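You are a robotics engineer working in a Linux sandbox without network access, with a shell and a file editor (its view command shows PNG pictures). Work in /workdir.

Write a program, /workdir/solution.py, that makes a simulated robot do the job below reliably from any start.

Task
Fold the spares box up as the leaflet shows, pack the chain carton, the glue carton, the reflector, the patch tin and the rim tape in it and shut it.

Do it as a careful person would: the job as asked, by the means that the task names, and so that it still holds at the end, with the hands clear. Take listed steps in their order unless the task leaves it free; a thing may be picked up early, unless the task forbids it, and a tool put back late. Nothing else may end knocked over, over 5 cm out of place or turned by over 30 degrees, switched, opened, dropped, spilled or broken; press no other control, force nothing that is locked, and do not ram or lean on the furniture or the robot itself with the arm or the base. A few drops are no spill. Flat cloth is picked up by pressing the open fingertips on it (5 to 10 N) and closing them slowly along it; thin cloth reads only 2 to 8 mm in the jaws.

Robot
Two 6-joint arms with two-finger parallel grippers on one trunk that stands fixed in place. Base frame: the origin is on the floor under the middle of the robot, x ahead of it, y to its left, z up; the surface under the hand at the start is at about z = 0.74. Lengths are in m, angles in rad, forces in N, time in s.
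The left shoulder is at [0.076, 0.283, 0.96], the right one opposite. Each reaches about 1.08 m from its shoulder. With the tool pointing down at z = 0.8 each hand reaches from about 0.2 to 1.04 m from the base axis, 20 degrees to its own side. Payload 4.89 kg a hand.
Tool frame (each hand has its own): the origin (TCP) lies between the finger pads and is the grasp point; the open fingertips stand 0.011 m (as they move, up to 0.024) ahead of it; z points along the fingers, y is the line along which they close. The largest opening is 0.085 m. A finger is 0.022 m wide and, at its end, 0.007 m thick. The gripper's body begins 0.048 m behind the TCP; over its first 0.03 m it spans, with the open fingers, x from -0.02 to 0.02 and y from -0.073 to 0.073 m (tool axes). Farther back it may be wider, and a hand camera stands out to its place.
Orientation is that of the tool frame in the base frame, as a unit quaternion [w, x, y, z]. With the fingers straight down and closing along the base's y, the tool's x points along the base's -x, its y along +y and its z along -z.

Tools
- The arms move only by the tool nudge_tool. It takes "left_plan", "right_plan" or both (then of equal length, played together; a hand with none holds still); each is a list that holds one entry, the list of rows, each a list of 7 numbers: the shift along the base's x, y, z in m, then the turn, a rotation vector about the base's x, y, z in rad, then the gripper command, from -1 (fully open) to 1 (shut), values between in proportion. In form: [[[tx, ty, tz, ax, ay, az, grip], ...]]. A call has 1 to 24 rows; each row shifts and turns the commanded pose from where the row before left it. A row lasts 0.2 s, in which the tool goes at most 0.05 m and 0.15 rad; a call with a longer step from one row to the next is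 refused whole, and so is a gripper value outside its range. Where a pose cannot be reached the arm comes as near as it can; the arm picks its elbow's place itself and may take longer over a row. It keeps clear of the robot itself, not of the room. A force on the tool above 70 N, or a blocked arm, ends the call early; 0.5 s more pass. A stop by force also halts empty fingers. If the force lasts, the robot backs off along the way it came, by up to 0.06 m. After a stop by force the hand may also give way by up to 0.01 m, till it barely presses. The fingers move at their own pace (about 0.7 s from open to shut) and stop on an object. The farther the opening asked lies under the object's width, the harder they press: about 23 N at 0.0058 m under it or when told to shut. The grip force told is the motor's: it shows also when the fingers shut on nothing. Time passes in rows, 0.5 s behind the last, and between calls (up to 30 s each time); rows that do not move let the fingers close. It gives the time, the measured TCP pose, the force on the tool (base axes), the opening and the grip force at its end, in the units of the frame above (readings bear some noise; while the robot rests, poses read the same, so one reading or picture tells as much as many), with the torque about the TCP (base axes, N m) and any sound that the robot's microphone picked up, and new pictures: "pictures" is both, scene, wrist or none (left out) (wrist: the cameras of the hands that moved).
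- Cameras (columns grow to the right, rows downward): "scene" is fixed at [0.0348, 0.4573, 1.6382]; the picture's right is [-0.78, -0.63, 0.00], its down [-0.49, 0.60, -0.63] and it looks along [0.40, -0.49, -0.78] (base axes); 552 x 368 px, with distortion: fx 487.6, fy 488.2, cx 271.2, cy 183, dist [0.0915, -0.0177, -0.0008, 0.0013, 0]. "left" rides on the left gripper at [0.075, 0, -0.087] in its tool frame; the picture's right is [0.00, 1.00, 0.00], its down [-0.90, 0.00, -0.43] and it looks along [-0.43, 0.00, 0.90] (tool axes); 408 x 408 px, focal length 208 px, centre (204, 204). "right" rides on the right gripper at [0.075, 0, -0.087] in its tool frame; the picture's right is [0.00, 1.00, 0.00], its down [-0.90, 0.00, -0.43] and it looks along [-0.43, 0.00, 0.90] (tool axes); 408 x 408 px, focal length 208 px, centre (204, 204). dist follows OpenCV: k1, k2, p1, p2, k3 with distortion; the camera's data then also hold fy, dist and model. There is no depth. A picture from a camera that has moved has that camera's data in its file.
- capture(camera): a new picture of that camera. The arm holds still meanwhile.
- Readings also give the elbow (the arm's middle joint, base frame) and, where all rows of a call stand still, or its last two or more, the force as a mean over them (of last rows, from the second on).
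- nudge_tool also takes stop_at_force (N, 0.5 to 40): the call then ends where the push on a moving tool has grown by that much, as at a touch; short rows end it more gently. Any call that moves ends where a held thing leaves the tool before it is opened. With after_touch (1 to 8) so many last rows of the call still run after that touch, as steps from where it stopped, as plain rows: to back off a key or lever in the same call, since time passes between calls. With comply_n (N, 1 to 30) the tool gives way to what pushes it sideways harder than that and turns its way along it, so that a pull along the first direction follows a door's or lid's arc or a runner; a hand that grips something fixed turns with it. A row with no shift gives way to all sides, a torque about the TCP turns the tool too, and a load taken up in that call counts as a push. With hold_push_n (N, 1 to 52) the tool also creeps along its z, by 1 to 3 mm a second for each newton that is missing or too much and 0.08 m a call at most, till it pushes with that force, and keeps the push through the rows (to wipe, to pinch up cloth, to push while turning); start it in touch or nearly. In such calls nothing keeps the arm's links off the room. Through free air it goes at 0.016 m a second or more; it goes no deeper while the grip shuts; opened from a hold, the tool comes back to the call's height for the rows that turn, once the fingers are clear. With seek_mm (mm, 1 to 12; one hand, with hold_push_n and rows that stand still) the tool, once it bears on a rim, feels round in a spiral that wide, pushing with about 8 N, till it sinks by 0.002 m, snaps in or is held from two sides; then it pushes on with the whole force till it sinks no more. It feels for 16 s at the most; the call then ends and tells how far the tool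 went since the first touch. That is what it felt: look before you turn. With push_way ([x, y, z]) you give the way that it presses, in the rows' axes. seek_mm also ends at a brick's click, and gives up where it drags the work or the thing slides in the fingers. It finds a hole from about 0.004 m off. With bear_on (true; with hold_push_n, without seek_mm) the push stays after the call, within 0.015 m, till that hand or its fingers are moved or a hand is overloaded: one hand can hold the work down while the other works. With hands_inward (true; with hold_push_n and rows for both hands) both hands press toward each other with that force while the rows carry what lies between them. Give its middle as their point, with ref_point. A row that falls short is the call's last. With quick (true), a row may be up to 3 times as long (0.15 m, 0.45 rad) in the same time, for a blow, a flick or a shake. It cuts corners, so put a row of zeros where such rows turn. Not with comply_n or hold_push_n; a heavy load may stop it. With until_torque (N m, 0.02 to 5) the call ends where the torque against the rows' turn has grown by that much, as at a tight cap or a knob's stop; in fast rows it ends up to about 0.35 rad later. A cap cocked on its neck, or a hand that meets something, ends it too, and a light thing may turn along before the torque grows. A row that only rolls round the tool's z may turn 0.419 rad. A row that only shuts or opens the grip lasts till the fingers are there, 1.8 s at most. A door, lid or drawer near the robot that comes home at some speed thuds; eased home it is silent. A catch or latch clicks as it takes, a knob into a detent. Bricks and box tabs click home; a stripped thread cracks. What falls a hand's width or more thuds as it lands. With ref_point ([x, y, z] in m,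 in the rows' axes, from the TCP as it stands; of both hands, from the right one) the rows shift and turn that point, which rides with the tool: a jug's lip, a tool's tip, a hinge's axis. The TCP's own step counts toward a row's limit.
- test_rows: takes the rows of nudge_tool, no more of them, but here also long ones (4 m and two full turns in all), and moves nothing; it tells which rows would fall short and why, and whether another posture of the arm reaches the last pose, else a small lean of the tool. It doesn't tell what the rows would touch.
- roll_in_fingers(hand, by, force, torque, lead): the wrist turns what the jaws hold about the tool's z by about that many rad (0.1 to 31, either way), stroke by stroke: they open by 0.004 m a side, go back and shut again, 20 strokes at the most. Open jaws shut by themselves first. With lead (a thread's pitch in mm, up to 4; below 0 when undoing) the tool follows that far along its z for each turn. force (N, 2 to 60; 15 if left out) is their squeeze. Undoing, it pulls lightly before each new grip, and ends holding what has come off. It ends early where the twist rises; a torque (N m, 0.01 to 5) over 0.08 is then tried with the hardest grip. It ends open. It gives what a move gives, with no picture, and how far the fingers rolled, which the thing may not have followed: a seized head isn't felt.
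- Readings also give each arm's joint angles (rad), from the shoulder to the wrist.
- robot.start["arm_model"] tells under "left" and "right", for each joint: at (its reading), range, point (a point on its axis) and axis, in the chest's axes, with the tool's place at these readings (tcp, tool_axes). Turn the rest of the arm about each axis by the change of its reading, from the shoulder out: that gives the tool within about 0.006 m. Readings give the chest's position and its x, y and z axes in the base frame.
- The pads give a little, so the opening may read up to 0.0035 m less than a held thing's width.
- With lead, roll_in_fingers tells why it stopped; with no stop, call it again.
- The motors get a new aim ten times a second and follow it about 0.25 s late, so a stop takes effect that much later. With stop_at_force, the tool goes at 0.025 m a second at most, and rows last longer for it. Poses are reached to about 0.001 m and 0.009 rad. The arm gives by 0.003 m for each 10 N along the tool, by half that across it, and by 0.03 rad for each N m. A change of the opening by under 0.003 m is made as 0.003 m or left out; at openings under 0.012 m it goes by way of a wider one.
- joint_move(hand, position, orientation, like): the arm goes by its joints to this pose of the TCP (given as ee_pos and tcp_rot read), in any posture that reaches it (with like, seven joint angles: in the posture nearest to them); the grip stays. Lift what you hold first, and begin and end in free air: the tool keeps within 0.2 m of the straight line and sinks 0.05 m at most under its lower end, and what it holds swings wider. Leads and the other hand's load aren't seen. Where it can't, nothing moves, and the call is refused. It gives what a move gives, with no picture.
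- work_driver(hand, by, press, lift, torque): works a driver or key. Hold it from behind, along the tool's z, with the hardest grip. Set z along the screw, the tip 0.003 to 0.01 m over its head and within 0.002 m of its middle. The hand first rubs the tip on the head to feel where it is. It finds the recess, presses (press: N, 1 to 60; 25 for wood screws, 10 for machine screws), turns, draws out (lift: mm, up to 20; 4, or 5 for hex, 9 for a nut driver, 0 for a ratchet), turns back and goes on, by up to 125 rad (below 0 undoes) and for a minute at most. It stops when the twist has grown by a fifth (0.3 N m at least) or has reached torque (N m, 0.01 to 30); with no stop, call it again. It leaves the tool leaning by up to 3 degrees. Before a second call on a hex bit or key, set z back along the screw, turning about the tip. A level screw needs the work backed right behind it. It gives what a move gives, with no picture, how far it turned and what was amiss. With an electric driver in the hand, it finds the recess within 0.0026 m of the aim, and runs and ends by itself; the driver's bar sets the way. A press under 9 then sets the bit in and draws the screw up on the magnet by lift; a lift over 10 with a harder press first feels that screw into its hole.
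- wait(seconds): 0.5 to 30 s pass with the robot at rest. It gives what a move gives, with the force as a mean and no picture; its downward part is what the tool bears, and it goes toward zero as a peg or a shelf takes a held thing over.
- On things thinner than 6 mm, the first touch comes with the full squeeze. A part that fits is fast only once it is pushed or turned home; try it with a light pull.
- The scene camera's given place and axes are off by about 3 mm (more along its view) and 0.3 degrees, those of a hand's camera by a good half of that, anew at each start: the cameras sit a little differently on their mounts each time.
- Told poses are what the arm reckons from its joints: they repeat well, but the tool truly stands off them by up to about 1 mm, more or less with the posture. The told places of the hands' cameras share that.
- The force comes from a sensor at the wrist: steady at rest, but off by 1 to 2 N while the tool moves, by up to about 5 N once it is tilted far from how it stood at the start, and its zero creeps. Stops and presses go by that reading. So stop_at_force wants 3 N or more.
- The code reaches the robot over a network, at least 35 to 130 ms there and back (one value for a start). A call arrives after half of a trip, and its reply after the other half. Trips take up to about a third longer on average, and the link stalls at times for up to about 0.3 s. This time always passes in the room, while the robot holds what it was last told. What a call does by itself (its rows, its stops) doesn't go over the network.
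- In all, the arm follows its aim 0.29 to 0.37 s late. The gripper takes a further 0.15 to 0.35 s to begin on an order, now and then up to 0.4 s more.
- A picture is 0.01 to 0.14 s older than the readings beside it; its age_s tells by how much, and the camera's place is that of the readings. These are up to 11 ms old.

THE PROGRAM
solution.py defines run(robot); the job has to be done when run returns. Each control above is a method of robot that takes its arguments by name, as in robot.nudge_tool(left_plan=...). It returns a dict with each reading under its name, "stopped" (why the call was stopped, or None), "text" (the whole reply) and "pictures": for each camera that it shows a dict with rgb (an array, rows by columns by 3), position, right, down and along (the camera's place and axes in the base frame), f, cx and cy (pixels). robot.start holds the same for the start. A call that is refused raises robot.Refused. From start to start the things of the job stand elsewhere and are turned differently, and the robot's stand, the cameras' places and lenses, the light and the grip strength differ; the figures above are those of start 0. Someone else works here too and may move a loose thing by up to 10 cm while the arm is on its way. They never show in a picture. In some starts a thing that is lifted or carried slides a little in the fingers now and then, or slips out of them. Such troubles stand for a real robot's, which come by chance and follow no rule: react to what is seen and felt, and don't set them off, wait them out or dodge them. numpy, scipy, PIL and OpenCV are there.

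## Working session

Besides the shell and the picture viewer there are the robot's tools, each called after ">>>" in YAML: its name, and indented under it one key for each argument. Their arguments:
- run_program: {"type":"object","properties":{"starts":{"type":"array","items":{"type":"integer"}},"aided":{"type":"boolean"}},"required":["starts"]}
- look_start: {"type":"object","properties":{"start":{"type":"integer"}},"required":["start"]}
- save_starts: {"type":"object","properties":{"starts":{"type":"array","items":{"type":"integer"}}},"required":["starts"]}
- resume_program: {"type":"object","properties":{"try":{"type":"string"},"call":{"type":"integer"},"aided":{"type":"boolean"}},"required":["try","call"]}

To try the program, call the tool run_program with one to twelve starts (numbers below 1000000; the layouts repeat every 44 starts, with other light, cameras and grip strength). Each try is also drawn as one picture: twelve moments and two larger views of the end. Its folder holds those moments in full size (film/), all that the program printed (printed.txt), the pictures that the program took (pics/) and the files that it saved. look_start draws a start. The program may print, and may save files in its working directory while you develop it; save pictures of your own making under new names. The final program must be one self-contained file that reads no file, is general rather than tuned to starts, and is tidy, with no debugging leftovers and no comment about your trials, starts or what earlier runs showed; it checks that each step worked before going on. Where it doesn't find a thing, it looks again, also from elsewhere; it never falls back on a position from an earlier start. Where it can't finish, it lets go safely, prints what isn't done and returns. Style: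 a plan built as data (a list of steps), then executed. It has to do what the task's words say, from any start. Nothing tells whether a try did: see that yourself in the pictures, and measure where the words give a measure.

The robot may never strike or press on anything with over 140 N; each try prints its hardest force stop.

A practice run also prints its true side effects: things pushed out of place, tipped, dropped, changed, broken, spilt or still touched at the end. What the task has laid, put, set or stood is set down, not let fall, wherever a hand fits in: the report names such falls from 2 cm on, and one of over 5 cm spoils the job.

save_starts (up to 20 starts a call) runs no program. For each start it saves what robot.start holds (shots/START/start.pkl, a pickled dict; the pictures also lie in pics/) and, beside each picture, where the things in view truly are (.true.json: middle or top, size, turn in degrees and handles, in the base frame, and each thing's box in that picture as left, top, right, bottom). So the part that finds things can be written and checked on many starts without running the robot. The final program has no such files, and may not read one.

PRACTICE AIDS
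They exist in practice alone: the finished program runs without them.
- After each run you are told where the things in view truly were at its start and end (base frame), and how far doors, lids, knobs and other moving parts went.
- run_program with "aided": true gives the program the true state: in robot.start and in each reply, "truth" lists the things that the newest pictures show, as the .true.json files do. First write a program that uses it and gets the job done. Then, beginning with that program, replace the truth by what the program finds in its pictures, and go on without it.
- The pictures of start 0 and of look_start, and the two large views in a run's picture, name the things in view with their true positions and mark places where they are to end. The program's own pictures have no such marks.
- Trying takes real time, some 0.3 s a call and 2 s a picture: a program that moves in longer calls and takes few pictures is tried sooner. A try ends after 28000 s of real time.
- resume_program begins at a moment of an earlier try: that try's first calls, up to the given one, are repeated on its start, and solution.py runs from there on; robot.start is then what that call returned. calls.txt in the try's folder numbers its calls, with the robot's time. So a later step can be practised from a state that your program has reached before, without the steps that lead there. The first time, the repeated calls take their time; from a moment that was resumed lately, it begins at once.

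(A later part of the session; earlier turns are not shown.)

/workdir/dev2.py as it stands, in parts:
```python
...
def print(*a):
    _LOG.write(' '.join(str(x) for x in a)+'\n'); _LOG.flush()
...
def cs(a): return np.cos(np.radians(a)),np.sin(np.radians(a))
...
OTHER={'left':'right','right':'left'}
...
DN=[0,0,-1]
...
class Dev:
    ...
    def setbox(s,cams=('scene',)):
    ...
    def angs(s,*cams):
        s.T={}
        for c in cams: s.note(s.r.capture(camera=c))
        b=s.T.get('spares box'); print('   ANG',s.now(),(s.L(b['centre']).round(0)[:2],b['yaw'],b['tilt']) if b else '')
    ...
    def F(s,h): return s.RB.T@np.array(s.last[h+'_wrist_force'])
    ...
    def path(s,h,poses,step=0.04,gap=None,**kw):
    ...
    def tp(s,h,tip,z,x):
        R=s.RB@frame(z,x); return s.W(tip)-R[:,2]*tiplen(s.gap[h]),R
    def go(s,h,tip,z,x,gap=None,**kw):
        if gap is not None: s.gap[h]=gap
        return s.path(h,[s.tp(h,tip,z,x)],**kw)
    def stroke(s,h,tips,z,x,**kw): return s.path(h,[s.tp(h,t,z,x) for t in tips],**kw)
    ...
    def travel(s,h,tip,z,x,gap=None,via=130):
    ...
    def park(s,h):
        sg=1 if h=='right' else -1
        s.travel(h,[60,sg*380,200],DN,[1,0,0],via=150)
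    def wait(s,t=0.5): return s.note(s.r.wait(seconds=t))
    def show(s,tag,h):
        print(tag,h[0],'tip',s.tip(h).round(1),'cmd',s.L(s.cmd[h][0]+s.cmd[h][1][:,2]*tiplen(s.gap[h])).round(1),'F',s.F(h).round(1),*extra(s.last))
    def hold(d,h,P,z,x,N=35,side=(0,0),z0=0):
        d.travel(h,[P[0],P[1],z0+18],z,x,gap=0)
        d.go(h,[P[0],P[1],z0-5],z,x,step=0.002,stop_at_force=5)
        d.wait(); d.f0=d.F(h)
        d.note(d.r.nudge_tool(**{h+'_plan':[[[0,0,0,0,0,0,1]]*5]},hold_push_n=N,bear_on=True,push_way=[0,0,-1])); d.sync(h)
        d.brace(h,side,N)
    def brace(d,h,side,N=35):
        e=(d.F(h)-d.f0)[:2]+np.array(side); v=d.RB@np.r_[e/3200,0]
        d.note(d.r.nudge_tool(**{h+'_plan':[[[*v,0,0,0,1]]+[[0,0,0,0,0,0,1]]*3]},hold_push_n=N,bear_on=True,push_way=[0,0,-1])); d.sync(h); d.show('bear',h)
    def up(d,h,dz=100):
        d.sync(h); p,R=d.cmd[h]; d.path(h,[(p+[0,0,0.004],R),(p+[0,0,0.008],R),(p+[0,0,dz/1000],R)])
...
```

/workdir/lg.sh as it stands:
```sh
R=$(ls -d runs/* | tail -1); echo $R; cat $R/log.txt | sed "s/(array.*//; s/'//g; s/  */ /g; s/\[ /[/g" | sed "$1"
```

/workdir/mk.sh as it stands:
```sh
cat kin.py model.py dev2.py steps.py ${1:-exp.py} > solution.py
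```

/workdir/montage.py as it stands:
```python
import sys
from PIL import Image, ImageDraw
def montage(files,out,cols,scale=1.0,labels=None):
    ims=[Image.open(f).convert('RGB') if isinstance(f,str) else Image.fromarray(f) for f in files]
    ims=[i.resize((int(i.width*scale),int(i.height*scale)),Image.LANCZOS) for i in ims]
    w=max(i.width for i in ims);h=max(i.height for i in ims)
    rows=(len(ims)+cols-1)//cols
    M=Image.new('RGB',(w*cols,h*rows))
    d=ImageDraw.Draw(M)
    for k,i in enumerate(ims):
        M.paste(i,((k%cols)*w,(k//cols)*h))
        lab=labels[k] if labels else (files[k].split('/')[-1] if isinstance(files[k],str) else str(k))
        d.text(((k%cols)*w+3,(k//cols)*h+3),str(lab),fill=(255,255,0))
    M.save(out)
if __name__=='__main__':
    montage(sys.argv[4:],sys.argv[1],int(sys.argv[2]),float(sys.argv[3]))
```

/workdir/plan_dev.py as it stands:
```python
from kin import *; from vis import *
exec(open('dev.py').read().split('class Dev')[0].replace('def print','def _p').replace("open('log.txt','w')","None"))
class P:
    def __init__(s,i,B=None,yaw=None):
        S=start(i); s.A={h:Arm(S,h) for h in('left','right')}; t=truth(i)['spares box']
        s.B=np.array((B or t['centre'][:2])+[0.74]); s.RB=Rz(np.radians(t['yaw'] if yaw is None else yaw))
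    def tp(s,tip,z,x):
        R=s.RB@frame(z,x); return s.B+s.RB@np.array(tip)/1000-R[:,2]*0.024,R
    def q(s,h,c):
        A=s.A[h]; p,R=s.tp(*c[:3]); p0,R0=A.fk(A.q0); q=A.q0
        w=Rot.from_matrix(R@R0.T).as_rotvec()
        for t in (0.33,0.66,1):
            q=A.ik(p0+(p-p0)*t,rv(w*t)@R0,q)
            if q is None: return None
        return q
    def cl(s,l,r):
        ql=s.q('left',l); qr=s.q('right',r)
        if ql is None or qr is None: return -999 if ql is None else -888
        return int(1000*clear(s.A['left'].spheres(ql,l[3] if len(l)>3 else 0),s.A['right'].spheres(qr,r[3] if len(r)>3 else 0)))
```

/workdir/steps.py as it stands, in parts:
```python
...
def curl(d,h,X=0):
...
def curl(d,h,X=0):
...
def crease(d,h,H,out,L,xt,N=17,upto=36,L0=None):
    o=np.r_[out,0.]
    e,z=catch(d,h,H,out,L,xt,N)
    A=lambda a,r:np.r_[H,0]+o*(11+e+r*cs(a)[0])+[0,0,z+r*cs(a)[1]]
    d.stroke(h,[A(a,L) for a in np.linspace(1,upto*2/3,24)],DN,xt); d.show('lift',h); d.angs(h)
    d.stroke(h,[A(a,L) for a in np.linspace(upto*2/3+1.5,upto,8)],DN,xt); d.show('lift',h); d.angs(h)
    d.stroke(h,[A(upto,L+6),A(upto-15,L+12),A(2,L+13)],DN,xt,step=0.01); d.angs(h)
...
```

```bash
cd /workdir; grep -v SHORT runs/015_start31/log.txt | cut -c1-150 | head -30; sed -n '/^def main/,$p' runs/015_start31/solution.py | cut -c1-200
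```

```text
bear right tip [-0.  44.7  9. ] cmd [-0.  45.   9.4] F [ 8.  -0.4 36.1] t 9.1 []
bear right tip [ 0.1 44.7  8.9] cmd [-0.  44.7  9. ] F [-2.5  0.  36.6] t 10.6 []
floor left tip [170.3  -8.8  -1.9] cmd [170.9 -10.   -1.5] F [-0.7  0.2  0.5] t 19.3 []
edge left tip [164.5 -10.3  -1.5] cmd [161.4 -10.   -1.9] F [8.5 3.9 0.4] t 21.0 []
arc left tip [154.1 -10.9  30.6] cmd [148.6 -10.   29.6] F [13.3  0.9  4.2] t 25.8 []
off -1.383735532148421 [13.6] [0.5, -0.082, 0.741] -176.0
holder right tip [-0.2 44.7  8.9] cmd [ 0.1 44.7  8.9] F [-2.9  0.1 36.3] t 27.5 []
90 left tip [113.7 -10.4  35.9] cmd [112.6 -10.   35. ] F [3.7 0.8 1.3] t 33.8 []
[88.8]
rel 0.5 [45.9]
at [89.7]
rel 0.5 [48.9]
at [89.6]
rel 30 [51.9]
at [89.8]
top150 left tip [ 79.4 -10.6  26.3] cmd [ 77.1 -10.   22.8] F [ 8.8 -3.8 10.1] t 81.3 []
at [142.8]
rel [79.4]
top160 left tip [ 77.  -10.1  23.4] cmd [ 73.9 -10.   16.6] F [12.7 -2.6 15.9] t 87.6 []
at [148.9]
rel [81.5]
top170 left tip [ 73.  -10.2  16.4] cmd [ 71.9 -10.    9.9] F [ 7.7 -2.5 16. ] t 93.9 []
at [159.8]
rel [87.3]
top180 left tip [ 72.4 -10.   14.5] cmd [ 71. -10.   3.] F [13.5 -5.5 27.4] t 100.1 []
at [161.7]
rel [91.4]
[0.5, -0.082, 0.741] -176.0
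bear right tip [-0.6 45.   8.9] cmd [-0.  45.   9.6] F [ 6.1 -1.4 33.4] t 114.7 []
bear right tip [-0.6 45.   8.9] cmd [-0.6 45.   8.9] F [ 4.6  0.4 35.6] t 116.2 []
```

```bash
cd /workdir; cat >> steps.py <<'E'
def side(d,h,sg,Y,top=158,hold=8):
    d.brace(OTHER[h],(sg*5,0))
    xt=[1,0,0]
    crease(d,h,[sg*101.4,Y],[sg,0],53.5,xt,N=16,upto=42)
    def C(a,r):
        c,s=cs(a); return [sg*(101.4+r*c+1.5*s+11),Y,1.5+r*s-1.5*c]
    P=lambda x,z:[sg*(x+11),Y,z]
    d.stroke(h,[P(153,2),P(151,4),P(149,10),P(143,19),P(135,27),P(125,33),P(103,39)],DN,xt,step=0.005)
    d.stroke(h,[C(a,40) for a in np.linspace(95,top,14)],DN,xt); d.wait(hold); d.show('top',h); d.angs(h)
    d.stroke(h,[C(a,40) for a in np.linspace(top,70,10)]+[C(70,70)],DN,xt); d.angs(h)
def ear2(d,h,sg,sy,end=0.016,r=40,z=20,hold=1):
    xt=[0,sy,0]
    P=lambda x,y,zz=z:[sg*x,sy*y,zz]
    d.travel(h,P(144,118),DN,xt,gap=0,via=90)
    d.stroke(h,[P(120,122),P(108,127),P(96,128),P(86,126)],DN,xt,step=0.008)
    d.go(h,P(98,126),DN,xt,gap=0.030); d.go(h,P(110,126),DN,xt,gap=0.060); d.wait()
    def C(a):
        c,s=cs(a); return P(101.4-r*s+1.5*c+30,88.3+r*c+1.5*s+11)
    d.stroke(h,[P(96,118),P(92,110)]+[C(a) for a in np.linspace(90,135,6)],DN,xt,step=0.008); d.show('ear135',h); d.angs(h)
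    for g in(0.044,0.030,end):
        y=88.3-np.sqrt(r*r-min(g*1000-4.5,28)**2)+11
        d.go(h,P(103.5-g*500,y),DN,xt,gap=g,step=0.004)
    d.wait(hold); d.show('pinch',h); d.angs(h); print(d.last[h+'_finger_gap'])
    for g in(0.028,0.04): d.go(h,P(104-g*500,y),DN,xt,gap=g,step=0.003)
    d.go(h,P(84,y,85),DN,xt,step=0.01); d.angs(h)
E
cat > exp.py <<'E'
def main(robot,d):
    d.setbox()
    d.park('right')
    d.hold('left',[0,-45],[0,0.8,-1],[0,1,0])
    side(d,'right',1,10,top=158); side(d,'right',-1,10,top=165)
    d.brace('left',(0,0))
    ear2(d,'right',1,1); ear2(d,'right',-1,1)
    d.park('right'); d.up('left'); d.park('left'); d.setbox(('scene','left','right'))
    d.hold('right',[0,60],[0,-0.8,-1],[0,-1,0])
    ear2(d,'left',1,-1,end=0.024); ear2(d,'left',-1,-1,end=0.024)
    d.travel('left',[0,-200,100],DN,[0,-1,0]); d.angs('left','right','scene')
    curl(d,'left')
E
sh mk.sh
```

```text
(no output)
```

>>> run_program:
  starts: [31]
  aided: true

```text
start 31: the program ran to its end; ended at 303 s after 188 calls; force stops 1, the hardest at 70 N; side effects: spares box is still touched; picture: runs/025_start31/film.png
truly, at the start (base frame, m): spares box middle [0.499, -0.082, 0.741], turned -175.0 degrees; chain carton middle [0.712, 0.32, 0.76], turned -58.0 degrees; spares box inside top [0.499, -0.084, 0.743], turned -175.0 degrees; glue carton middle [0.652, 0.283, 0.759], turned -65.0 degrees; reflector middle [0.574, 0.293, 0.758], turned -56.0 degrees; patch tin middle [0.6, 0.208, 0.758], turned -51.0 degrees; rim tape middle [0.511, 0.245, 0.757], turned -61.0 degrees; spares box left side middle [0.627, -0.072, 0.741], turned to 0.0 degrees (shut 90.0, open 0.0); spares board middle [0.613, 0.266, 0.744], turned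 -61.0 degrees; spares box back wall middle [0.509, -0.2, 0.741], turned to -0.0 degrees (shut 90.0, open 0.0); spares box left back ear middle [0.636, -0.189, 0.741], turned to 0.0 degrees (shut 90.0, open 0.0); spares box front wall middle [0.49, 0.036, 0.741], turned to -0.0 degrees (shut 90.0, open 0.0); spares box left front ear middle [0.618, 0.045, 0.741], turned to -0.0 degrees (shut 90.0, open 0.0); box leaflet middle [0.825, -0.149, 0.873], turned -84.0 degrees; spares box wall top middle [0.487, 0.066, 0.741], turned to -0.0 degrees (shut 90.0, open 0.0); spares box right side middle [0.372, -0.092, 0.741], turned to 0.0 degrees (shut 90.0, open 0.0)
truly, at the end (base frame, m): spares box middle [0.496, -0.061, 0.742], turned -170.0 degrees; spares box inside top [0.496, -0.062, 0.743], turned -170.0 degrees; patch tin middle [0.593, 0.229, 0.758], turned -57.0 degrees; rim tape middle [0.509, 0.275, 0.757], turned -68.0 degrees; spares box back wall middle [0.515, -0.177, 0.742], turned to -0.5 degrees (shut 90.0, open 0.0); spares box inner wall middle [0.466, 0.114, 0.742], turned to 0.0 degrees (shut 90.0, open 0.0); spares box wall top middle [0.471, 0.085, 0.742], turned to -0.0 degrees (shut 90.0, open 0.0); spares box right back ear middle [0.437, -0.177, 0.769], turned to 55.8 degrees (shut 90.0, open 0.0); spares box front wall middle [0.476, 0.056, 0.742], turned to 0.1 degrees (shut 90.0, open 0.0); spares box left side middle [0.599, -0.043, 0.768], turned to 82.6 degrees (shut 90.0, open 0.0); spares box left front ear middle [0.556, 0.036, 0.772], turned to 95.3 degrees (shut 90.0, open 0.0); spares box left back ear middle [0.636, -0.15, 0.766], turned to -38.9 degrees (shut 90.0, open 0.0); spares box right side middle [0.395, -0.078, 0.768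], turned to 89.1 degrees (shut 90.0, open 0.0); spares box right front ear middle [0.409, 0.017, 0.768], turned to 85.1 degrees (shut 90.0, open 0.0); spares box lid middle [0.534, -0.289, 0.741], turned to 0.4 degrees (shut 90.0, open 0.0); spares box left lid wing middle [0.651, -0.272, 0.742], turned to 0.2 degrees (shut 90.0, open 0.0)
truly, parts that move: spares box left side turns from 90 (shut) to 0 (open) degrees: 0 at the start, 0 to 157.8 on the way, 82.6 at the end; spares box back wall turns from 90 (shut) to 0 (open) degrees: -0 at the start, -10.9 to 0.2 on the way, -0.5 at the end; spares box left back ear turns from 90 (shut) to 0 (open) degrees: 0 at the start, -79.9 to 0 on the way, -38.9 at the end; spares box front wall turns from 90 (shut) to 0 (open) degrees: -0 at the start, -0.5 to 2.6 on the way, 0.1 at the end; spares box left front ear turns from 90 (shut) to 0 (open) degrees: -0 at the start, -68.4 to 166.9 on the way, 95.3 at the end; spares box wall top turns from 90 (shut) to 0 (open) degrees: -0 at the start, -0.1 to 0.3 on the way, -0 at the end; spares box right side turns from 90 (shut) to 0 (open) degrees: 0 at the start, 0 to 153.5 on the way, 89.1 at the end; spares box lid flap turns from 90 (shut) to 0 (open) degrees: 0 at the start, 0 to 0.1 on the way, 0.1 at the end
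```

```bash
cd /workdir; sh lg.sh
```

```text
runs/025_start31
BOX [0.4992 -0.082 ] -175.4 tilt 0 {}
bear l tip [-0.3 -45.6 9.1] cmd [-0.3 -45.6 9.1] F [1.3 0.6 35.8]
bear l tip [-0.3 -45.6 9.1] cmd [-0.3 -45.6 9.1] F [-2.4 1.2 35.3]
edge -3.9 15.0 5
lift r tip [160.2 10.6 22.6] cmd [155.7 10. 23.7] F [13. -0.4 -0.4]
 ANG {rs: 24.1} 
lift r tip [152.2 10.8 35.1] cmd [148.2 10. 34.4] F [13.2 1.4 4.8]
 ANG {rs: 40.4} 
 ANG {rs: 15.3} 
top r tip [76.3 9.7 20.7] cmd [75.9 10. 17.9] F [5. -0.2 6.7]
 ANG {rs: 153.5, rbe: -54.2, rfe: -54.3} 
 ANG {rs: 90.8, rbe: -28.6, rfe: -28.6} 
bear l tip [-0.4 -46. 9.1] cmd [-0.4 -46. 9.1] F [3.9 -0.4 34.4]
edge -7.0 15.0 7
lift r tip [-157.3 11.1 26.9] cmd [-152.6 10. 25.5] F [-12.4 2.9 0.5]
 ANG {ls: 28.9, rs: 90.7, rfe: -28.6} 
lift r tip [-148.9 11.1 38.3] cmd [-145.2 10. 36.2] F [-8.8 1.3 2.5]
 ANG {ls: 43.5, rs: 90.7, rfe: -28.6} 
 ANG {ls: 17.1, rs: 90.7, rfe: -28.6} 
top r tip [-75.1 10.6 17.4] cmd [-74.2 10. 13.3] F [-2.2 1.1 9.2]
 ANG {ls: 157.8, lbe: -68.4, lfe: -68.4, rs: 90.7, rfe: -28.6} 
 ANG {ls: 93.3, rs: 90.7, lbe: -37.6, rfe: -28.6, lfe: -37.7} 
bear l tip [0.5 -46.1 9. ] cmd [0.5 -46.1 9. ] F [0.5 0.3 34.1]
ear135 r tip [104.3 80.7 23.4] cmd [102.1 72.1 20. ] F [10.4 31. 10.7]
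 ANG {rbe: 49.1, fw: 2.6, rs: 100.6, ls: 93.2, bw: -10.6, rfe: -28.5} 
pinch r tip [95.1 62. 20.5] cmd [95.5 61. 20. ] F [-2.9 4.6 -1.1]
 ANG {rbe: 105.2, rs: 80.3, ls: 93.2, rfe: -28.5} 
0.016
 ANG {rbe: 56.1, rs: 80.4, ls: 93.2, rfe: -28.4, lfe: -37.6} 
ear135 r tip [-101. 71.8 20.7] cmd [-102.1 72.1 20. ] F [-0. 2.1 -0.5]
 ANG {lbe: -79.9, rs: 80.4, ls: 88.7, rfe: -28.4, rbe: 56.1} 
pinch r tip [-94.4 62. 20.6] cmd [-95.5 61. 20. ] F [3.4 3. 0. ]
 ANG {lbe: -40.9, ls: 82.8, rs: 80.4, rfe: -28.4, rbe: 56.1} 
0.0157
 ANG {rs: 80.4, lbe: -39.0, ls: 82.6, rfe: -28.3, rbe: 56.1} 
BOX [0.5066 -0.047 ] -175.4 tilt 0 {rfe: -27.7}
bear r tip [-0.4 60.1 9.1] cmd [-0.4 60.1 9.1] F [-0.2 2.8 34.7]
ear135 l tip [100.7 -72.2 20.2] cmd [102.1 -72.1 20. ] F [-1.1 -0.4 0.6]
 ANG {rfe: 133.8, rs: 89.8, lbe: -38.9, ls: 82.8} 
pinch l tip [90.8 -63.4 19.5] cmd [91.5 -64.4 20. ] F [-0.7 -0.5 -0.2]
 ANG {rfe: 149.7, rs: 88.6, lbe: -38.9, ls: 82.8} 
0.0239
 ANG {rbe: 55.9, rfe: 85.3, rs: 89.1, lbe: -38.9, ls: 82.8} 
STOP stopped in row 2 (left hand): the force on the tool passed its limit at 70 N (the readings are from after the stop); the commanded pose is now the mea
ear135 l tip [-100.7 -71.4 18.7] cmd [-102.1 -72.1 20. ] F [0.8 -0.3 0.8] stops so far: 1, the hardest at 70 N
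 ANG {lfe: 153.9, ls: 85.8, rbe: 55.9, lbe: -38.9, rfe: 85.1} 
pinch l tip [-89.8 -64.4 17.8] cmd [-91.5 -64.4 20. ] F [1. -0.6 0.2] stops so far: 1, the hardest at 70 N
 ANG {lfe: 166.9, ls: 82.6, lbe: -38.9, rs: 89.1, rfe: 85.1} 
0.0239
 ANG {lfe: 95.4, ls: 82.6, lbe: -38.9, rs: 89.1, rfe: 85.1} 
 ANG {ls: 82.6, lbe: -38.9, rs: 89.1, lfe: 95.4, rbe: 55.9, rfe: 85.1} 
edge -13.0 0.9 7
lift l tip [0.4 -195.7 24.4] cmd [-0. -196.2 24. ] F [-0.1 0.4 0.1] stops so far: 1, the hardest at 70 N
 ANG {rbe: 55.8, ls: 82.6, lbe: -38.9, rs: 89.1, lfe: 95.3, rfe: 85.1} 
lift l tip [0.3 -190.2 33.8] cmd [-0. -190.5 33.9] F [-0.4 -0.3 0.1] stops so far: 1, the hardest at 70 N
 ANG {rbe: 55.8, ls: 82.6, lbe: -38.9, rs: 89.1, lfe: 95.3, rfe: 85.1} 
 ANG {rbe: 55.8, ls: 82.6, lbe: -38.9, rs: 89.1, lfe: 95.3, rfe: 85.1} 
(-191, 22) l tip [-0.3 -201. 22.3] cmd [-0. -202. 22.] F [-0.4 0.7 0.2] stops so far: 1, the hardest at 70 N
 ANG {rbe: 55.8, ls: 82.6, lbe: -38.9, rs: 89.1, lfe: 95.3, rfe: 85.1} 
(-170, 36) l tip [-0.3 -180. 36.7] cmd [0. -181. 36.] F [-0.4 0.1 -0.1] stops so far: 1, the hardest at 70 N
 ANG {rbe: 55.8, ls: 82.6, lfe: 95.3, lbe: -38.9, rs: 89.1, rfe: 85.1} 
(-150, 41) l tip [-0.5 -160.5 41.1] cmd [-0. -161. 41.] F [-0.4 0.1 0.5] stops so far: 1, the hardest at 70 N
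 ANG {rbe: 55.8, lfe: 95.3, ls: 82.6, lbe: -38.9, rs: 89.1, rfe: 85.1} 
(30, 95.5) l tip [-0.2 -130.8 62.6] cmd [-0. -131.9 62.3] F [-0.3 0. 0. ] stops so far: 1, the hardest at 70 N
 ANG {rbe: 55.8, lfe: 95.3, ls: 82.6, rfe: 85.1, lbe: -38.9, rs: 89.1} 
(60, 103.0) l tip [-0.2 -94.9 64.5] cmd [0. -95.4 64.7] F [-0.8 -0. 0.4] stops so far: 1, the hardest at 70 N
 ANG {lfe: 95.3, rbe: 55.8, rfe: 85.1, ls: 82.6, lbe: -38.9, rs: 89.1} 
(75, 106.75) l tip [0. -78.1 57.9] cmd [-0. -79. 58.4] F [-0.2 -0.4 0.4] stops so far: 1, the hardest at 70 N
 ANG {lfe: 95.3, rbe: 55.8, rfe: 85.1, ls: 82.6, lbe: -38.9, rs: 89.1} 
 ANG {rbe: 55.8, ls: 82.6, lfe: 95.3, lbe: -38.9, rs: 89.1, rfe: 85.1} 
```

```bash
cd /workdir; grep ANG runs/025_start31/log.txt | sed 's/.*(array//' | tr '\n' ' ' | cut -c1-700; ls runs/025_start31/pics | grep png | tr '\n' ' '
```

```text
([-1.,  0.]), -175.0, 0) ([-1.,  0.]), -175.0, 0) ([-1.,  0.]), -175.0, 0) ([-1.,  0.]), -175.0, 0) ([-1.,  0.]), -175.0, 0) ([ 1., -0.]), -176.0, 0) ([ 1., -0.]), -176.0, 0) ([ 1., -0.]), -176.0, 0) ([ 1., -0.]), -176.0, 0) ([ 1., -0.]), -176.0, 0) ([ -7., -31.]), -178.0, 2) ([-13., -35.]), -176.0, 0) ([-12., -35.]), -176.0, 0) ([-12., -35.]), -176.0, 0) ([-12., -35.]), -176.0, 0) ([-13., -35.]), -176.0, 0) ([-0.,  0.]), -175.0, 0) ([-0.,  0.]), -175.0, 0) ([-0.,  0.]), -175.0, 0) ([12.,  9.]), -170.0, 0) ([12.,  9.]), -170.0, 0) ([12.,  9.]), -170.0, 0) ([12.,  9.]), -170.0, 0) ([12., 13.]), -170.0, 0) ([12., 13.]), -170.0, 0) ([12., 13.]), -170.0, 0) ([12., 13.]), -170.0, 0) ([12., 13.]),
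000_left.png 000_right.png 000_scene.png 001_scene.png 029_right.png 031_right.png 033_right.png 039_right.png 041_right.png 062_right.png 064_right.png 066_right.png 072_right.png 074_right.png 087_right.png 092_right.png 097_right.png 108_right.png 114_right.png 118_right.png 127_scene.png 128_left.png 129_right.png 145_left.png 151_left.png 155_left.png 165_left.png 171_left.png 175_left.png 179_left.png 180_right.png 181_scene.png 198_left.png 200_left.png 202_left.png 205_left.png 207_left.png 209_left.png 211_left.png 213_left.png 215_left.png 218_left.png 
```

```bash
cd /workdir; P=runs/025_start31/pics; python3 montage.py tmp/m.png 3 1 $P/074_right.png $P/087_right.png $P/145_left.png
```

```text
(no output)
```

View /workdir/tmp/m.png

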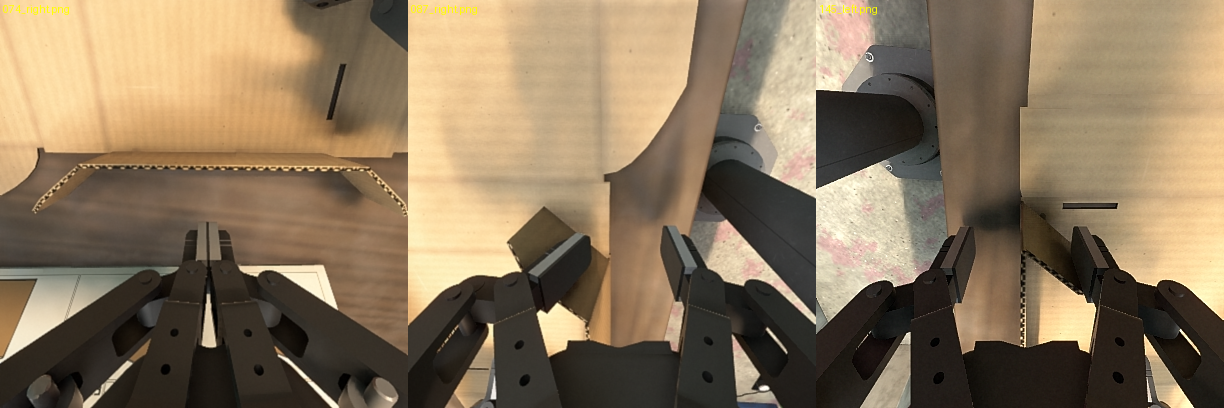

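```bash
cd /workdir
cat >> steps.py <<'E'
def ear3(d,h,sg,sy,top=160,rho=46,z=9.5,hold=1):
    xt=[1,0,0]
    def pose(a,zz=z,R=13.5):
        c,s=cs(a); n=np.array([sg*c,sy*s,0]); t=np.array([-sg*s,sy*c,0])
        la=np.interp(a,[-60,0,45,90,135,165],[15,15,24,18,22,12]); cl,sl=cs(la)
        return np.array([sg*101.4,sy*88.3,zz])+rho*t+(R+1.5)*n,-(sl*n+[0,0,cl]),xt
    d.travel(h,*pose(-65),gap=0,via=90)
    for lo,hi in((-55,45),(50,95),(100,top)):
        d.path(h,[d.tp(h,*pose(a)) for a in np.linspace(lo,hi,int((hi-lo)/6)+1)],step=0.008)
        if hi==top: d.wait(hold)
        d.show(hi,h); d.angs(h)
    d.path(h,[d.tp(h,*pose(a)) for a in np.linspace(top,125,5)]+[d.tp(h,*pose(125,zz)) for zz in(15,30,50,75)],step=0.01); d.angs(h)
E
cat > exp.py <<'E'
def main(robot,d):
    d.setbox()
    d.park('right')
    d.hold('left',[0,-45],[0,0.8,-1],[0,1,0])
    side(d,'right',1,10,top=154); side(d,'right',-1,10,top=154)
    d.brace('left',(0,0))
    ear3(d,'right',1,1); ear3(d,'right',-1,1)
    d.park('right'); d.up('left'); d.park('left'); d.setbox(('scene','left','right'))
    d.hold('right',[0,60],[0,-0.8,-1],[0,-1,0])
    ear3(d,'left',1,-1); ear3(d,'left',-1,-1)
    d.travel('left',[0,-200,100],DN,[0,-1,0]); d.angs('left','right','scene')
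    curl(d,'left')
E
sh mk.sh
```

```text
(no output)
```

>>> run_program:
  starts: [31]
  aided: true

```text
start 31: the program ran to its end; ended at 271 s after 159 calls; force stops 0; side effects: spares box is still touched; picture: runs/026_start31/film.png
truly, at the start (base frame, m): spares box middle [0.499, -0.082, 0.741], turned -175.0 degrees; chain carton middle [0.712, 0.32, 0.76], turned -58.0 degrees; spares box inside top [0.499, -0.084, 0.743], turned -175.0 degrees; glue carton middle [0.652, 0.283, 0.759], turned -65.0 degrees; reflector middle [0.574, 0.293, 0.758], turned -56.0 degrees; patch tin middle [0.6, 0.208, 0.758], turned -51.0 degrees; rim tape middle [0.511, 0.245, 0.757], turned -61.0 degrees; spares box left side middle [0.627, -0.072, 0.741], turned to 0.0 degrees (shut 90.0, open 0.0); spares board middle [0.613, 0.266, 0.744], turned -61.0 degrees; spares box back wall middle [0.509, -0.2, 0.741], turned to -0.0 degrees (shut 90.0, open 0.0); spares box left back ear middle [0.636, -0.189, 0.741], turned to 0.0 degrees (shut 90.0, open 0.0); spares box front wall middle [0.49, 0.036, 0.741], turned to -0.0 degrees (shut 90.0, open 0.0); spares box left front ear middle [0.618, 0.045, 0.741], turned to -0.0 degrees (shut 90.0, open 0.0); box leaflet middle [0.825, -0.149, 0.873], turned -84.0 degrees; spares box wall top middle [0.487, 0.066, 0.741], turned to -0.0 degrees (shut 90.0, open 0.0); spares box right side middle [0.372, -0.092, 0.741], turned to 0.0 degrees (shut 90.0, open 0.0)
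truly, at the end (base frame, m): spares box middle [0.498, -0.083, 0.741], turned -176.0 degrees; spares box inside top [0.498, -0.085, 0.743], turned -176.0 degrees; patch tin middle [0.6, 0.208, 0.758], turned -51.0 degrees; spares box inner wall middle [0.488, 0.053, 0.807], turned to 43.2 degrees (shut 90.0, open 0.0); spares box back wall middle [0.507, -0.201, 0.742], turned to 0.4 degrees (shut 90.0, open 0.0); spares box wall top middle [0.488, 0.051, 0.778], turned to 7.8 degrees (shut 90.0, open 0.0); spares box right back ear middle [0.428, -0.179, 0.772], turned to 85.2 degrees (shut 90.0, open 0.0); spares box left back ear middle [0.582, -0.167, 0.773], turned to 87.4 degrees (shut 90.0, open 0.0); spares box front wall middle [0.489, 0.028, 0.759], turned to 40.0 degrees (shut 90.0, open 0.0); spares box right front ear middle [0.415, 0.0, 0.772], turned to 86.8 degrees (shut 90.0, open 0.0); spares box left front ear middle [0.568, 0.013, 0.773], turned to 86.0 degrees (shut 90.0, open 0.0); spares box right side middle [0.393, -0.091, 0.768], turned to 81.0 degrees (shut 90.0, open 0.0); spares box left side middle [0.604, -0.075, 0.768], turned to 80.0 degrees (shut 90.0, open 0.0); spares box lid middle [0.516, -0.314, 0.742], turned to -0.4 degrees (shut 90.0, open 0.0); spares box right lid wing middle [0.398, -0.326, 0.742], turned to 0.0 degrees (shut 90.0, open 0.0); spares box left lid wing middle [0.633, -0.308, 0.742], turned to 0.0 degrees (shut 90.0, open 0.0)
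truly, parts that move: spares box left side turns from 90 (shut) to 0 (open) degrees: 0 at the start, 0 to 146.7 on the way, 80 at the end; spares box back wall turns from 90 (shut) to 0 (open) degrees: -0 at the start, -0 to 0.4 on the way, 0.4 at the end; spares box left back ear turns from 90 (shut) to 0 (open) degrees: 0 at the start, -27.9 to 157.8 on the way, 87.4 at the end; spares box front wall turns from 90 (shut) to 0 (open) degrees: -0 at the start, -0 to 83.6 on the way, 40 at the end; spares box left front ear turns from 90 (shut) to 0 (open) degrees: -0 at the start, -27.9 to 155.3 on the way, 86 at the end; spares box wall top turns from 90 (shut) to 0 (open) degrees: -0 at the start, -0 to 18.5 on the way, 7.8 at the end; spares box right side turns from 90 (shut) to 0 (open) degrees: 0 at the start, 0 to 148.8 on the way, 81 at the end; spares box lid flap turns from 90 (shut) to 0 (open) degrees: 0 at the start, 0 to 0 on the way, 0 at the end
```

```bash
cd /workdir; sh lg.sh "s/cmd .* F/F/"
```

```text
runs/026_start31
BOX [0.4992 -0.082 ] -175.4 tilt 0 {}
bear l tip [-0.5 -45.1 8.9] F [4.1 -1.8 36. ]
bear l tip [-0.3 -45.1 8.9] F [-3.7 -0.4 35.1]
edge -4.3 15.6 4
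lift r tip [160.4 10.4 22.4] F [14.4 0.4 0.5]
 ANG {rs: 24.0} 
lift r tip [152.7 10.4 34.4] F [15.1 1.6 5.6]
 ANG {rs: 39.6} 
 ANG {rs: 14.8} 
top r tip [78.6 9.6 23. ] F [7.4 2.2 7.1]
 ANG {rs: 148.8, rfe: -36.2, rbe: -36.2} 
 ANG {rs: 87.9, rfe: -17.4, rbe: -17.3} 
bear l tip [-0.5 -45.3 9. ] F [4.9 -0.6 33.5]
edge -7.0 15.9 6
lift r tip [-157.6 11.3 25.9] F [-15.6 2.7 1.7]
 ANG {ls: 29.1, rs: 87.9, rfe: -17.4} 
lift r tip [-149.5 11.5 37.3] F [-13.1 2.5 5.6]
 ANG {ls: 44.2, rs: 87.9, rfe: -17.4} 
 ANG {ls: 17.9, rs: 87.9, rfe: -17.4} 
top r tip [-79.2 10.4 23.6] F [-7.9 1.3 8.1]
 ANG {ls: 146.7, lfe: -27.9, lbe: -27.9, rs: 87.8, rfe: -17.3} 
 ANG {ls: 86.8, rs: 87.8, lfe: -12.9, rfe: -17.3, lbe: -12.9} 
bear l tip [0.5 -45.3 9. ] F [3.2 -2.4 36.5]
45 r tip [79.5 131.8 9.5] F [0. 2.5 -2.6]
 ANG {rbe: 42.8, rs: 87.5, ls: 86.8, lfe: -12.9} 
95 r tip [54.3 99.5 9.2] F [-0. 1.1 -1.8]
 ANG {rbe: 88.9, rs: 87.6, ls: 86.8, lfe: -12.9, rfe: -17.3} 
160 r tip [70.9 50. 9.2] F [-0.1 -0.8 -1.1]
 ANG {rbe: 154.1, rs: 85.8, ls: 86.8, lfe: -12.9, rfe: -17.3} 
 ANG {rbe: 85.3, ls: 86.8, rs: 81.2, lfe: -12.9, rfe: -17.3} 
45 r tip [-80.2 132. 10.1] F [-0.6 0. -2.2]
 ANG {lbe: 39.6, ls: 85.9, rs: 81.2, lfe: -12.9} 
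95 r tip [-53.8 99.8 10.1] F [0.1 1.6 -1.6]
 ANG {lbe: 89.1, ls: 86.6, rs: 81.2, lfe: -12.9, rfe: -17.3} 
160 r tip [-71.5 50.2 8.9] F [0.1 2.2 -1. ]
 ANG {lbe: 157.8, ls: 83.0, rs: 81.2, lfe: -12.9, rfe: -17.3} 
 ANG {lbe: 87.5, ls: 80.2, rs: 81.2, lfe: -12.9, rfe: -17.3} 
BOX [0.4977 -0.0814] -175.8 tilt 0 {rfe: -17.3}
bear r tip [-0.1 60.7 9.1] F [2. 1. 34.6]
45 l tip [79.7 -131.3 9. ] F [2.1 -0.8 0.8]
 ANG {rfe: 42.1, rbe: 85.3, lbe: 87.4, rs: 82.3, ls: 80.2} 
95 l tip [54.4 -99.8 9.1] F [0.9 -1. 1.1]
 ANG {rfe: 88.8, rbe: 85.3, lbe: 87.4, rs: 85.3, ls: 80.2} 
160 l tip [71.5 -50.7 9.4] F [-0.9 0.4 0.4]
 ANG {rfe: 156.6, rs: 83.6, rbe: 85.3, lbe: 87.4, ls: 80.2} 
 ANG {rfe: 86.8, rbe: 85.3, lbe: 87.4, rs: 81.0, ls: 80.2} 
45 l tip [-79.8 -131.2 9.5] F [-1. -0.2 0.8]
 ANG {lfe: 43.0, lbe: 87.4, rbe: 85.3, ls: 82.0} 
95 l tip [-54.2 -99.3 10.1] F [0.5 -0.9 1. ]
 ANG {lfe: 89.1, lbe: 87.4, rbe: 85.3, ls: 84.0, rfe: 86.8} 
160 l tip [-71.7 -50.1 9.1] F [0.8 -1.4 -0.4]
 ANG {lfe: 155.3, ls: 82.2, lbe: 87.4, rbe: 85.3} 
 ANG {lfe: 86.0, rbe: 85.2, lbe: 87.4, ls: 80.0, rfe: 86.8} 
 ANG {rbe: 85.2, lbe: 87.4, rs: 81.0, ls: 80.0, lfe: 85.9, rfe: 86.8} 
edge -5.0 16.2 4
lift l tip [0.4 -208.6 21.8] F [-0.6 -15.2 3.3]
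 ANG {iw: 9.5, wt: 9.7, rbe: 85.2, lbe: 87.4, fw: 2.1, rs: 81.0, ls: 80.0, rfe: 86.8, lfe: 85.9} 
lift l tip [0.3 -201.5 32.5] F [0.9 -12.6 4.3]
 ANG {iw: 19.4, wt: 17.5, rbe: 85.2, lbe: 87.4, rs: 81.0, ls: 80.0, rfe: 86.8, lfe: 85.9} 
 ANG {iw: 5.0, wt: 3.4, rbe: 85.2, lbe: 87.4, rs: 81.0, ls: 80.0, rfe: 86.8, lfe: 85.9} 
(-191, 22) l tip [0.4 -205.7 22.6] F [-0.8 -12.5 4.4]
 ANG {iw: 15.6, wt: 13.5, rbe: 85.2, lbe: 87.4, rs: 81.0, ls: 80.0, rfe: 86.8, lfe: 85.9} 
(-170, 36) l tip [-0.1 -181.3 36.3] F [-0.1 -4.4 2.5]
 ANG {iw: 43.5, wt: 17.7, rbe: 85.2, lbe: 87.4, fw: 5.5, lfe: 85.9, rfe: 86.8, rs: 81.0, ls: 80.0} 
(-150, 41) l tip [0.4 -160.7 41.5] F [0.1 -3.2 1.5]
 ANG {iw: 61.4, wt: 18.2, fw: 10.2, rbe: 85.2, lbe: 87.4, rfe: 86.7, lfe: 85.9, rs: 81.0, ls: 80.0} 
(30, 95.5) l tip [0.1 -132. 63.2] F [-1.1 -4.2 3.1]
 ANG {iw: 67.8, wt: 18.5, fw: 38.0, rbe: 85.2, lbe: 87.4, rfe: 86.7, lfe: 85.9, rs: 81.0, ls: 80.0} 
(60, 103.0) l tip [-0.1 -94.5 66.2] F [-1.8 -1.7 4.7]
 ANG {iw: 77.0, wt: 18.5, fw: 68.6, rbe: 85.2, lbe: 87.4, rfe: 86.7, lfe: 85.9, rs: 81.0, ls: 80.0} 
(75, 106.75) l tip [-0. -77.7 61.6] F [-0.7 -1.9 10. ]
 ANG {iw: 78.8, wt: 18.2, fw: 83.6, rbe: 85.2, lbe: 87.4, rfe: 88.3, lfe: 88.1, rs: 81.0, ls: 80.0} 
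 ANG {iw: 43.2, wt: 7.8, rbe: 85.2, lbe: 87.4, fw: 40.0, rfe: 86.8, lfe: 86.0, rs: 81.0, ls: 80.0} 
```

```bash
cd /workdir
cat >> steps.py <<'E'
def jaws(d,h,O,la,gap,X=0):
    d.gap[h]=gap/1000; c,s=cs(la)
    return d.tp(h,[X,O[0]+gap/2*c,O[1]+gap/2*s],[0,s,-c],[1,0,0])
def tuck(d,h):
    def J(O,la,gap,**k): return d.path(h,[jaws(d,h,O,la,gap)],**k)
    def log(t): d.show(t,h); print(d.last[h+'_finger_gap']); d.angs(h,OTHER[h])
    c,s=cs(50); O=np.array([-152,24]); p=O+42.5*np.array([c,s])+50*np.array([-s,c])
    d.travel(h,[0,*p],[0,s,-c],[1,0,0],gap=0.085,via=140)
    J(O,50,85,step=0.02); log('in')
    W=lambda a:(-91.5-45*cs(a)[0]-1.5*cs(a)[1],1.5+45*cs(a)[1]-1.5*cs(a)[0])
    d.path(h,[jaws(d,h,W(a),50+(a-35)*10/53,85) for a in np.linspace(35,88,10)],step=0.008); log('up')
    for g in(72,58,46): J(W(88),60,g,step=0.004)
    log('closed')
    d.path(h,[jaws(d,h,W(88),la,46) for la in(50,40,30)]); log('30')
    d.path(h,[jaws(d,h,W(88),la,42) for la in(20,10,0)]); log('0')
    for g,z in((35,32),(27,24),(19,19),(13,17)): J((-93.5,z),0,g,step=0.004); log(g)
    d.gap[h]=0; d.go(h,[0,-88.2,17],DN,[1,0,0]); d.wait(); log('shut')
    d.go(h,[0,-88.2,11],DN,[1,0,0],step=0.001); log('down')
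    d.go(h,[0,-88.2,15],DN,[1,0,0],gap=0.025); d.go(h,[0,-88.2,100],DN,[1,0,0]); log('end')
E
cat > exp.py <<'E'
def main(robot,d):
    d.setbox(('scene','left','right'))
    tuck(d,'left')
E
sh mk.sh
```

```text
(no output)
```

>>> resume_program:
  try: "runs/026_start31"
  call: 159
  aided: true

```text
start 31: the program ran to its end; ended at 310 s after 46 calls; force stops 0; side effects: spares box is still touched; picture: runs/027_start31/film.png
truly, at the start (base frame, m): spares box middle [0.499, -0.082, 0.741], turned -175.0 degrees; chain carton middle [0.712, 0.32, 0.76], turned -58.0 degrees; spares box inside top [0.499, -0.084, 0.743], turned -175.0 degrees; glue carton middle [0.652, 0.283, 0.759], turned -65.0 degrees; reflector middle [0.574, 0.293, 0.758], turned -56.0 degrees; patch tin middle [0.6, 0.208, 0.758], turned -51.0 degrees; rim tape middle [0.511, 0.245, 0.757], turned -61.0 degrees; spares box left side middle [0.627, -0.072, 0.741], turned to 0.0 degrees (shut 90.0, open 0.0); spares board middle [0.613, 0.266, 0.744], turned -61.0 degrees; spares box back wall middle [0.509, -0.2, 0.741], turned to -0.0 degrees (shut 90.0, open 0.0); spares box left back ear middle [0.636, -0.189, 0.741], turned to 0.0 degrees (shut 90.0, open 0.0); spares box front wall middle [0.49, 0.036, 0.741], turned to -0.0 degrees (shut 90.0, open 0.0); spares box left front ear middle [0.618, 0.045, 0.741], turned to -0.0 degrees (shut 90.0, open 0.0); box leaflet middle [0.825, -0.149, 0.873], turned -84.0 degrees; spares box wall top middle [0.487, 0.066, 0.741], turned to -0.0 degrees (shut 90.0, open 0.0); spares box right side middle [0.372, -0.092, 0.741], turned to 0.0 degrees (shut 90.0, open 0.0)
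truly, at the end (base frame, m): spares box middle [0.498, -0.083, 0.741], turned -176.0 degrees; chain carton middle [0.712, 0.32, 0.76], turned -58.0 degrees; spares box inside top [0.498, -0.084, 0.743], turned -176.0 degrees; glue carton middle [0.652, 0.283, 0.759], turned -65.0 degrees; reflector middle [0.574, 0.293, 0.758], turned -56.0 degrees; patch tin middle [0.6, 0.208, 0.758], turned -51.0 degrees; rim tape middle [0.511, 0.245, 0.757], turned -61.0 degrees; spares box back wall middle [0.507, -0.201, 0.742], turned to 0.5 degrees (shut 90.0, open 0.0); spares box inner wall middle [0.49, 0.018, 0.801], turned to 70.4 degrees (shut 90.0, open 0.0); spares box right back ear middle [0.432, -0.179, 0.769], turned to 85.2 degrees (shut 90.0, open 0.0); spares box left back ear middle [0.578, -0.166, 0.769], turned to 87.3 degrees (shut 90.0, open 0.0); spares box wall top middle [0.489, 0.042, 0.787], turned to 31.6 degrees (shut 90.0, open 0.0); spares box front wall middle [0.49, 0.025, 0.763], turned to 51.9 degrees (shut 90.0, open 0.0); spares box right front ear middle [0.418, 0.001, 0.769], turned to 86.8 degrees (shut 90.0, open 0.0); spares box left front ear middle [0.564, 0.013, 0.769], turned to 86.0 degrees (shut 90.0, open 0.0); spares box right side middle [0.396, -0.091, 0.768], turned to 87.8 degrees (shut 90.0, open 0.0)
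truly, parts that move: spares box left side turns from 90 (shut) to 0 (open) degrees: 0 at the start, 0 to 146.7 on the way, 87.4 at the end; spares box back wall turns from 90 (shut) to 0 (open) degrees: -0 at the start, -0 to 0.5 on the way, 0.5 at the end; spares box left back ear turns from 90 (shut) to 0 (open) degrees: 0 at the start, -27.9 to 157.8 on the way, 87.3 at the end; spares box front wall turns from 90 (shut) to 0 (open) degrees: -0 at the start, -0 to 90.8 on the way, 51.9 at the end; spares box left front ear turns from 90 (shut) to 0 (open) degrees: -0 at the start, -27.9 to 155.3 on the way, 86 at the end; spares box wall top turns from 90 (shut) to 0 (open) degrees: -0 at the start, -0 to 59.3 on the way, 31.6 at the end; spares box right side turns from 90 (shut) to 0 (open) degrees: 0 at the start, 0 to 148.8 on the way, 87.8 at the end; spares box lid flap turns from 90 (shut) to 0 (open) degrees: 0 at the start, 0 to 0 on the way, 0 at the end
```

```bash
cd /workdir; sh lg.sh "s/[lr]be: [0-9.]*,\? \?//g"
```

```text
runs/027_start31
BOX [0.498 -0.0832] -175.7 tilt 0 {iw: 43.2, wt: 7.8, fw: 40.0, rfe: 86.8, lfe: 86.0, rs: 81.0, ls: 80.0}
in l tip [-0.6 -124.5 56. ] cmd [-0. -124.7 56.6] F [2.8 -2. 3.6]
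0.0851
 ANG {iw: 43.2, wt: 7.8, fw: 40.0, lfe: 85.9, rfe: 86.8, rs: 81.0, ls: 80.0} 
up l tip [-1.1 -74.2 82.7] cmd [-0. -73.3 83.2] F [4.1 -5.9 5. ]
0.0851
 ANG {iw: 43.2, wt: 7.8, fw: 83.5, lfe: 88.1, rfe: 88.2, rs: 81.0, ls: 80.0} 
closed l tip [-0.8 -83.1 66.4] cmd [0. -83.1 66.3] F [3.5 -4.7 4.5]
0.0461
 ANG {wt: 7.7, iw: 43.0, fw: 86.1, lfe: 88.7, rfe: 88.8, rs: 81.0, ls: 80.0} 
30 l tip [-0.6 -75.2 58.8] cmd [-0. -74.7 57.9] F [-0.1 -1.5 3.4]
0.0461
 ANG {wt: 12.5, iw: 63.8, fw: 89.0, lfe: 89.4, rfe: 89.4, rs: 81.0, ls: 80.0} 
0 l tip [-1.3 -73.6 49.3] cmd [0. -73.6 46.4] F [-1.3 -0.2 5.5]
0.0425
 ANG {iw: 88.7, wt: 16.9, fw: 90.8, lfe: 92.2, rfe: 92.5, rs: 81.0, ls: 80.4} 
35 l tip [-1. -74.7 42.5] cmd [-0. -76. 32.] F [2.9 -1.3 23.8]
0.0373
 ANG {wt: 16.1, iw: 101.8, fw: 90.6, rfe: 91.4, rs: 81.7, ls: 81.6} 
27 l tip [-1.3 -77.3 37.1] cmd [-0. -80. 24.] F [5.6 1.9 31.3]
0.0337
 ANG {wt: 18.9, iw: 109.5, fw: 89.4, rfe: 89.5, rs: 82.9, ls: 82.9} 
19 l tip [-1.1 -80.3 29.5] cmd [-0. -84. 19.] F [2.4 7.1 23.8]
0.0281
 ANG {wt: 29.6, iw: 114.7, fw: 89.4, rfe: 89.5, rs: 84.9, ls: 84.9} 
13 l tip [-1.2 -84. 23.6] cmd [-0. -87. 17.] F [0.5 4.6 15.5]
0.02
 ANG {wt: 44.8, iw: 118.8, fw: 89.8, rfe: 89.6, rs: 86.6, ls: 86.6} 
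shut l tip [-1.2 -89.2 20.3] cmd [-0. -88.2 17. ] F [0.1 -1.6 8. ]
0.0092
 ANG {wt: 58.3, iw: 121.1, fw: 90.5, rfe: 90.0, rs: 87.7, ls: 87.7, lfe: 90.0} 
down l tip [-1.1 -89.1 20.2] cmd [-0. -88.2 11. ] F [3.3 -7.9 25. ]
0.0092
 ANG {wt: 59.3, iw: 120.2, fw: 90.5, lfe: 90.0, rfe: 90.0, rs: 87.8, ls: 87.8} 
end l tip [-0. -88.6 99.9] cmd [-0. -88.2 100. ] F [-0.5 -0.2 0.8]
0.0248
 ANG {iw: 70.4, wt: 31.6, fw: 51.9, rfe: 86.8, lfe: 86.0, rs: 87.8} 
```

```bash
cd /workdir
cat > tmp/c1.py <<'E'
import sys; sys.path.insert(0,'.')
from plan_dev import *
import itertools
DN=[0,0,-1]
Ps=[P(i) for i in (0,2,5,13,14,22,31,34,37,41,35)]
def Z(bx,by): return [-np.tan(np.radians(bx)),-np.tan(np.radians(by)),-1]
for xl,xr,lx,(bx,by),rx in itertools.product((0,-40,40),(80,),([1,0,0],[-1,0,0]),((0,20),(15,15),(25,10),(20,25)),([0,1,0],[0,-1,0])):
    sg=-1 if xl>0 else 1
    if lx[0]*sg>0 and xl!=0 : pass
    r=[p.cl(([xl,-88,20],DN,lx,0.009),([sg*xr,-86,57],Z(sg*bx,by),rx)) for p in Ps]
    r=np.array(r)
    if np.sort(r)[1]>0: print(xl,sg*xr,lx,(sg*bx,by),rx,r)
E
python3 tmp/c1.py
```

```text
40 -80 [1, 0, 0] (-15, 15) [0, 1, 0] [17 17 17 17 17 17 17 17 17 17 17]
40 -80 [1, 0, 0] (-15, 15) [0, -1, 0] [17 17 17 17 17 17 17 17 17 17 17]
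40 -80 [1, 0, 0] (-25, 10) [0, 1, 0] [30 30 30 30 30 30 30 30 30 30  0]
40 -80 [1, 0, 0] (-25, 10) [0, -1, 0] [30 30 30 30 30 30 30 30 30 30  0]
40 -80 [1, 0, 0] (-20, 25) [0, 1, 0] [29 29 29 29 29 29 29 29 29 29 29]
40 -80 [1, 0, 0] (-20, 25) [0, -1, 0] [29 29 29 29 29 29 29 29 29 29 29]
```

```bash
cd /workdir; cat >> steps.py <<'E'
def tuck(d,h,X=60):
    def J(O,la,gap,**k): return d.path(h,[jaws(d,h,O,la,gap,X)],**k)
    def log(t): d.show(t,h); print(d.last[h+'_finger_gap']); d.angs(h,OTHER[h])
    c,s=cs(50); O=np.array([-152,24]); p=O+42.5*np.array([c,s])+50*np.array([-s,c])
    d.travel(h,[X,*p],[0,s,-c],[1,0,0],gap=0.085,via=140)
    J(O,50,85,step=0.02)
    W=lambda a:(-91.5-45*cs(a)[0]-1.5*cs(a)[1],1.5+45*cs(a)[1]-1.5*cs(a)[0])
    d.path(h,[jaws(d,h,W(a),50+(a-35)*10/53,85,X) for a in np.linspace(35,88,10)],step=0.008)
    for g in(66,46): J(W(88),60,g,step=0.004)
    d.path(h,[jaws(d,h,W(88),la,44,X) for la in(50,40,30,20,10,0)]); log('0')
    for g,z in((33,36),(23,27),(13,22)): J((-93.5,z),0,g,step=0.004); log(g)
    d.go(h,[X,-88.4,21],DN,[1,0,0],gap=0.005); d.wait(); log('shut')
    o=OTHER[h]; d.up(o,90); z=[np.tan(np.radians(25)),0,-1]
    d.travel(o,[-70,-84,75],z,[0,1,0],via=90)
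    for zz in(60,56,53,50,47,44):
        d.go(o,[-70,-84,zz],z,[0,1,0],step=0.002); d.show(zz,o); d.angs(h,o); print(d.F(h).round(1))
    d.go(h,[X,-88.2,21],DN,[1,0,0],gap=0.025); log('open'); d.go(o,[-70,-84,45],z,[0,1,0]); log('open')
    d.up(o,60); d.go(h,[X,-88.2,100],DN,[1,0,0]); log('end')
E
sh mk.sh
```

```text
(no output)
```

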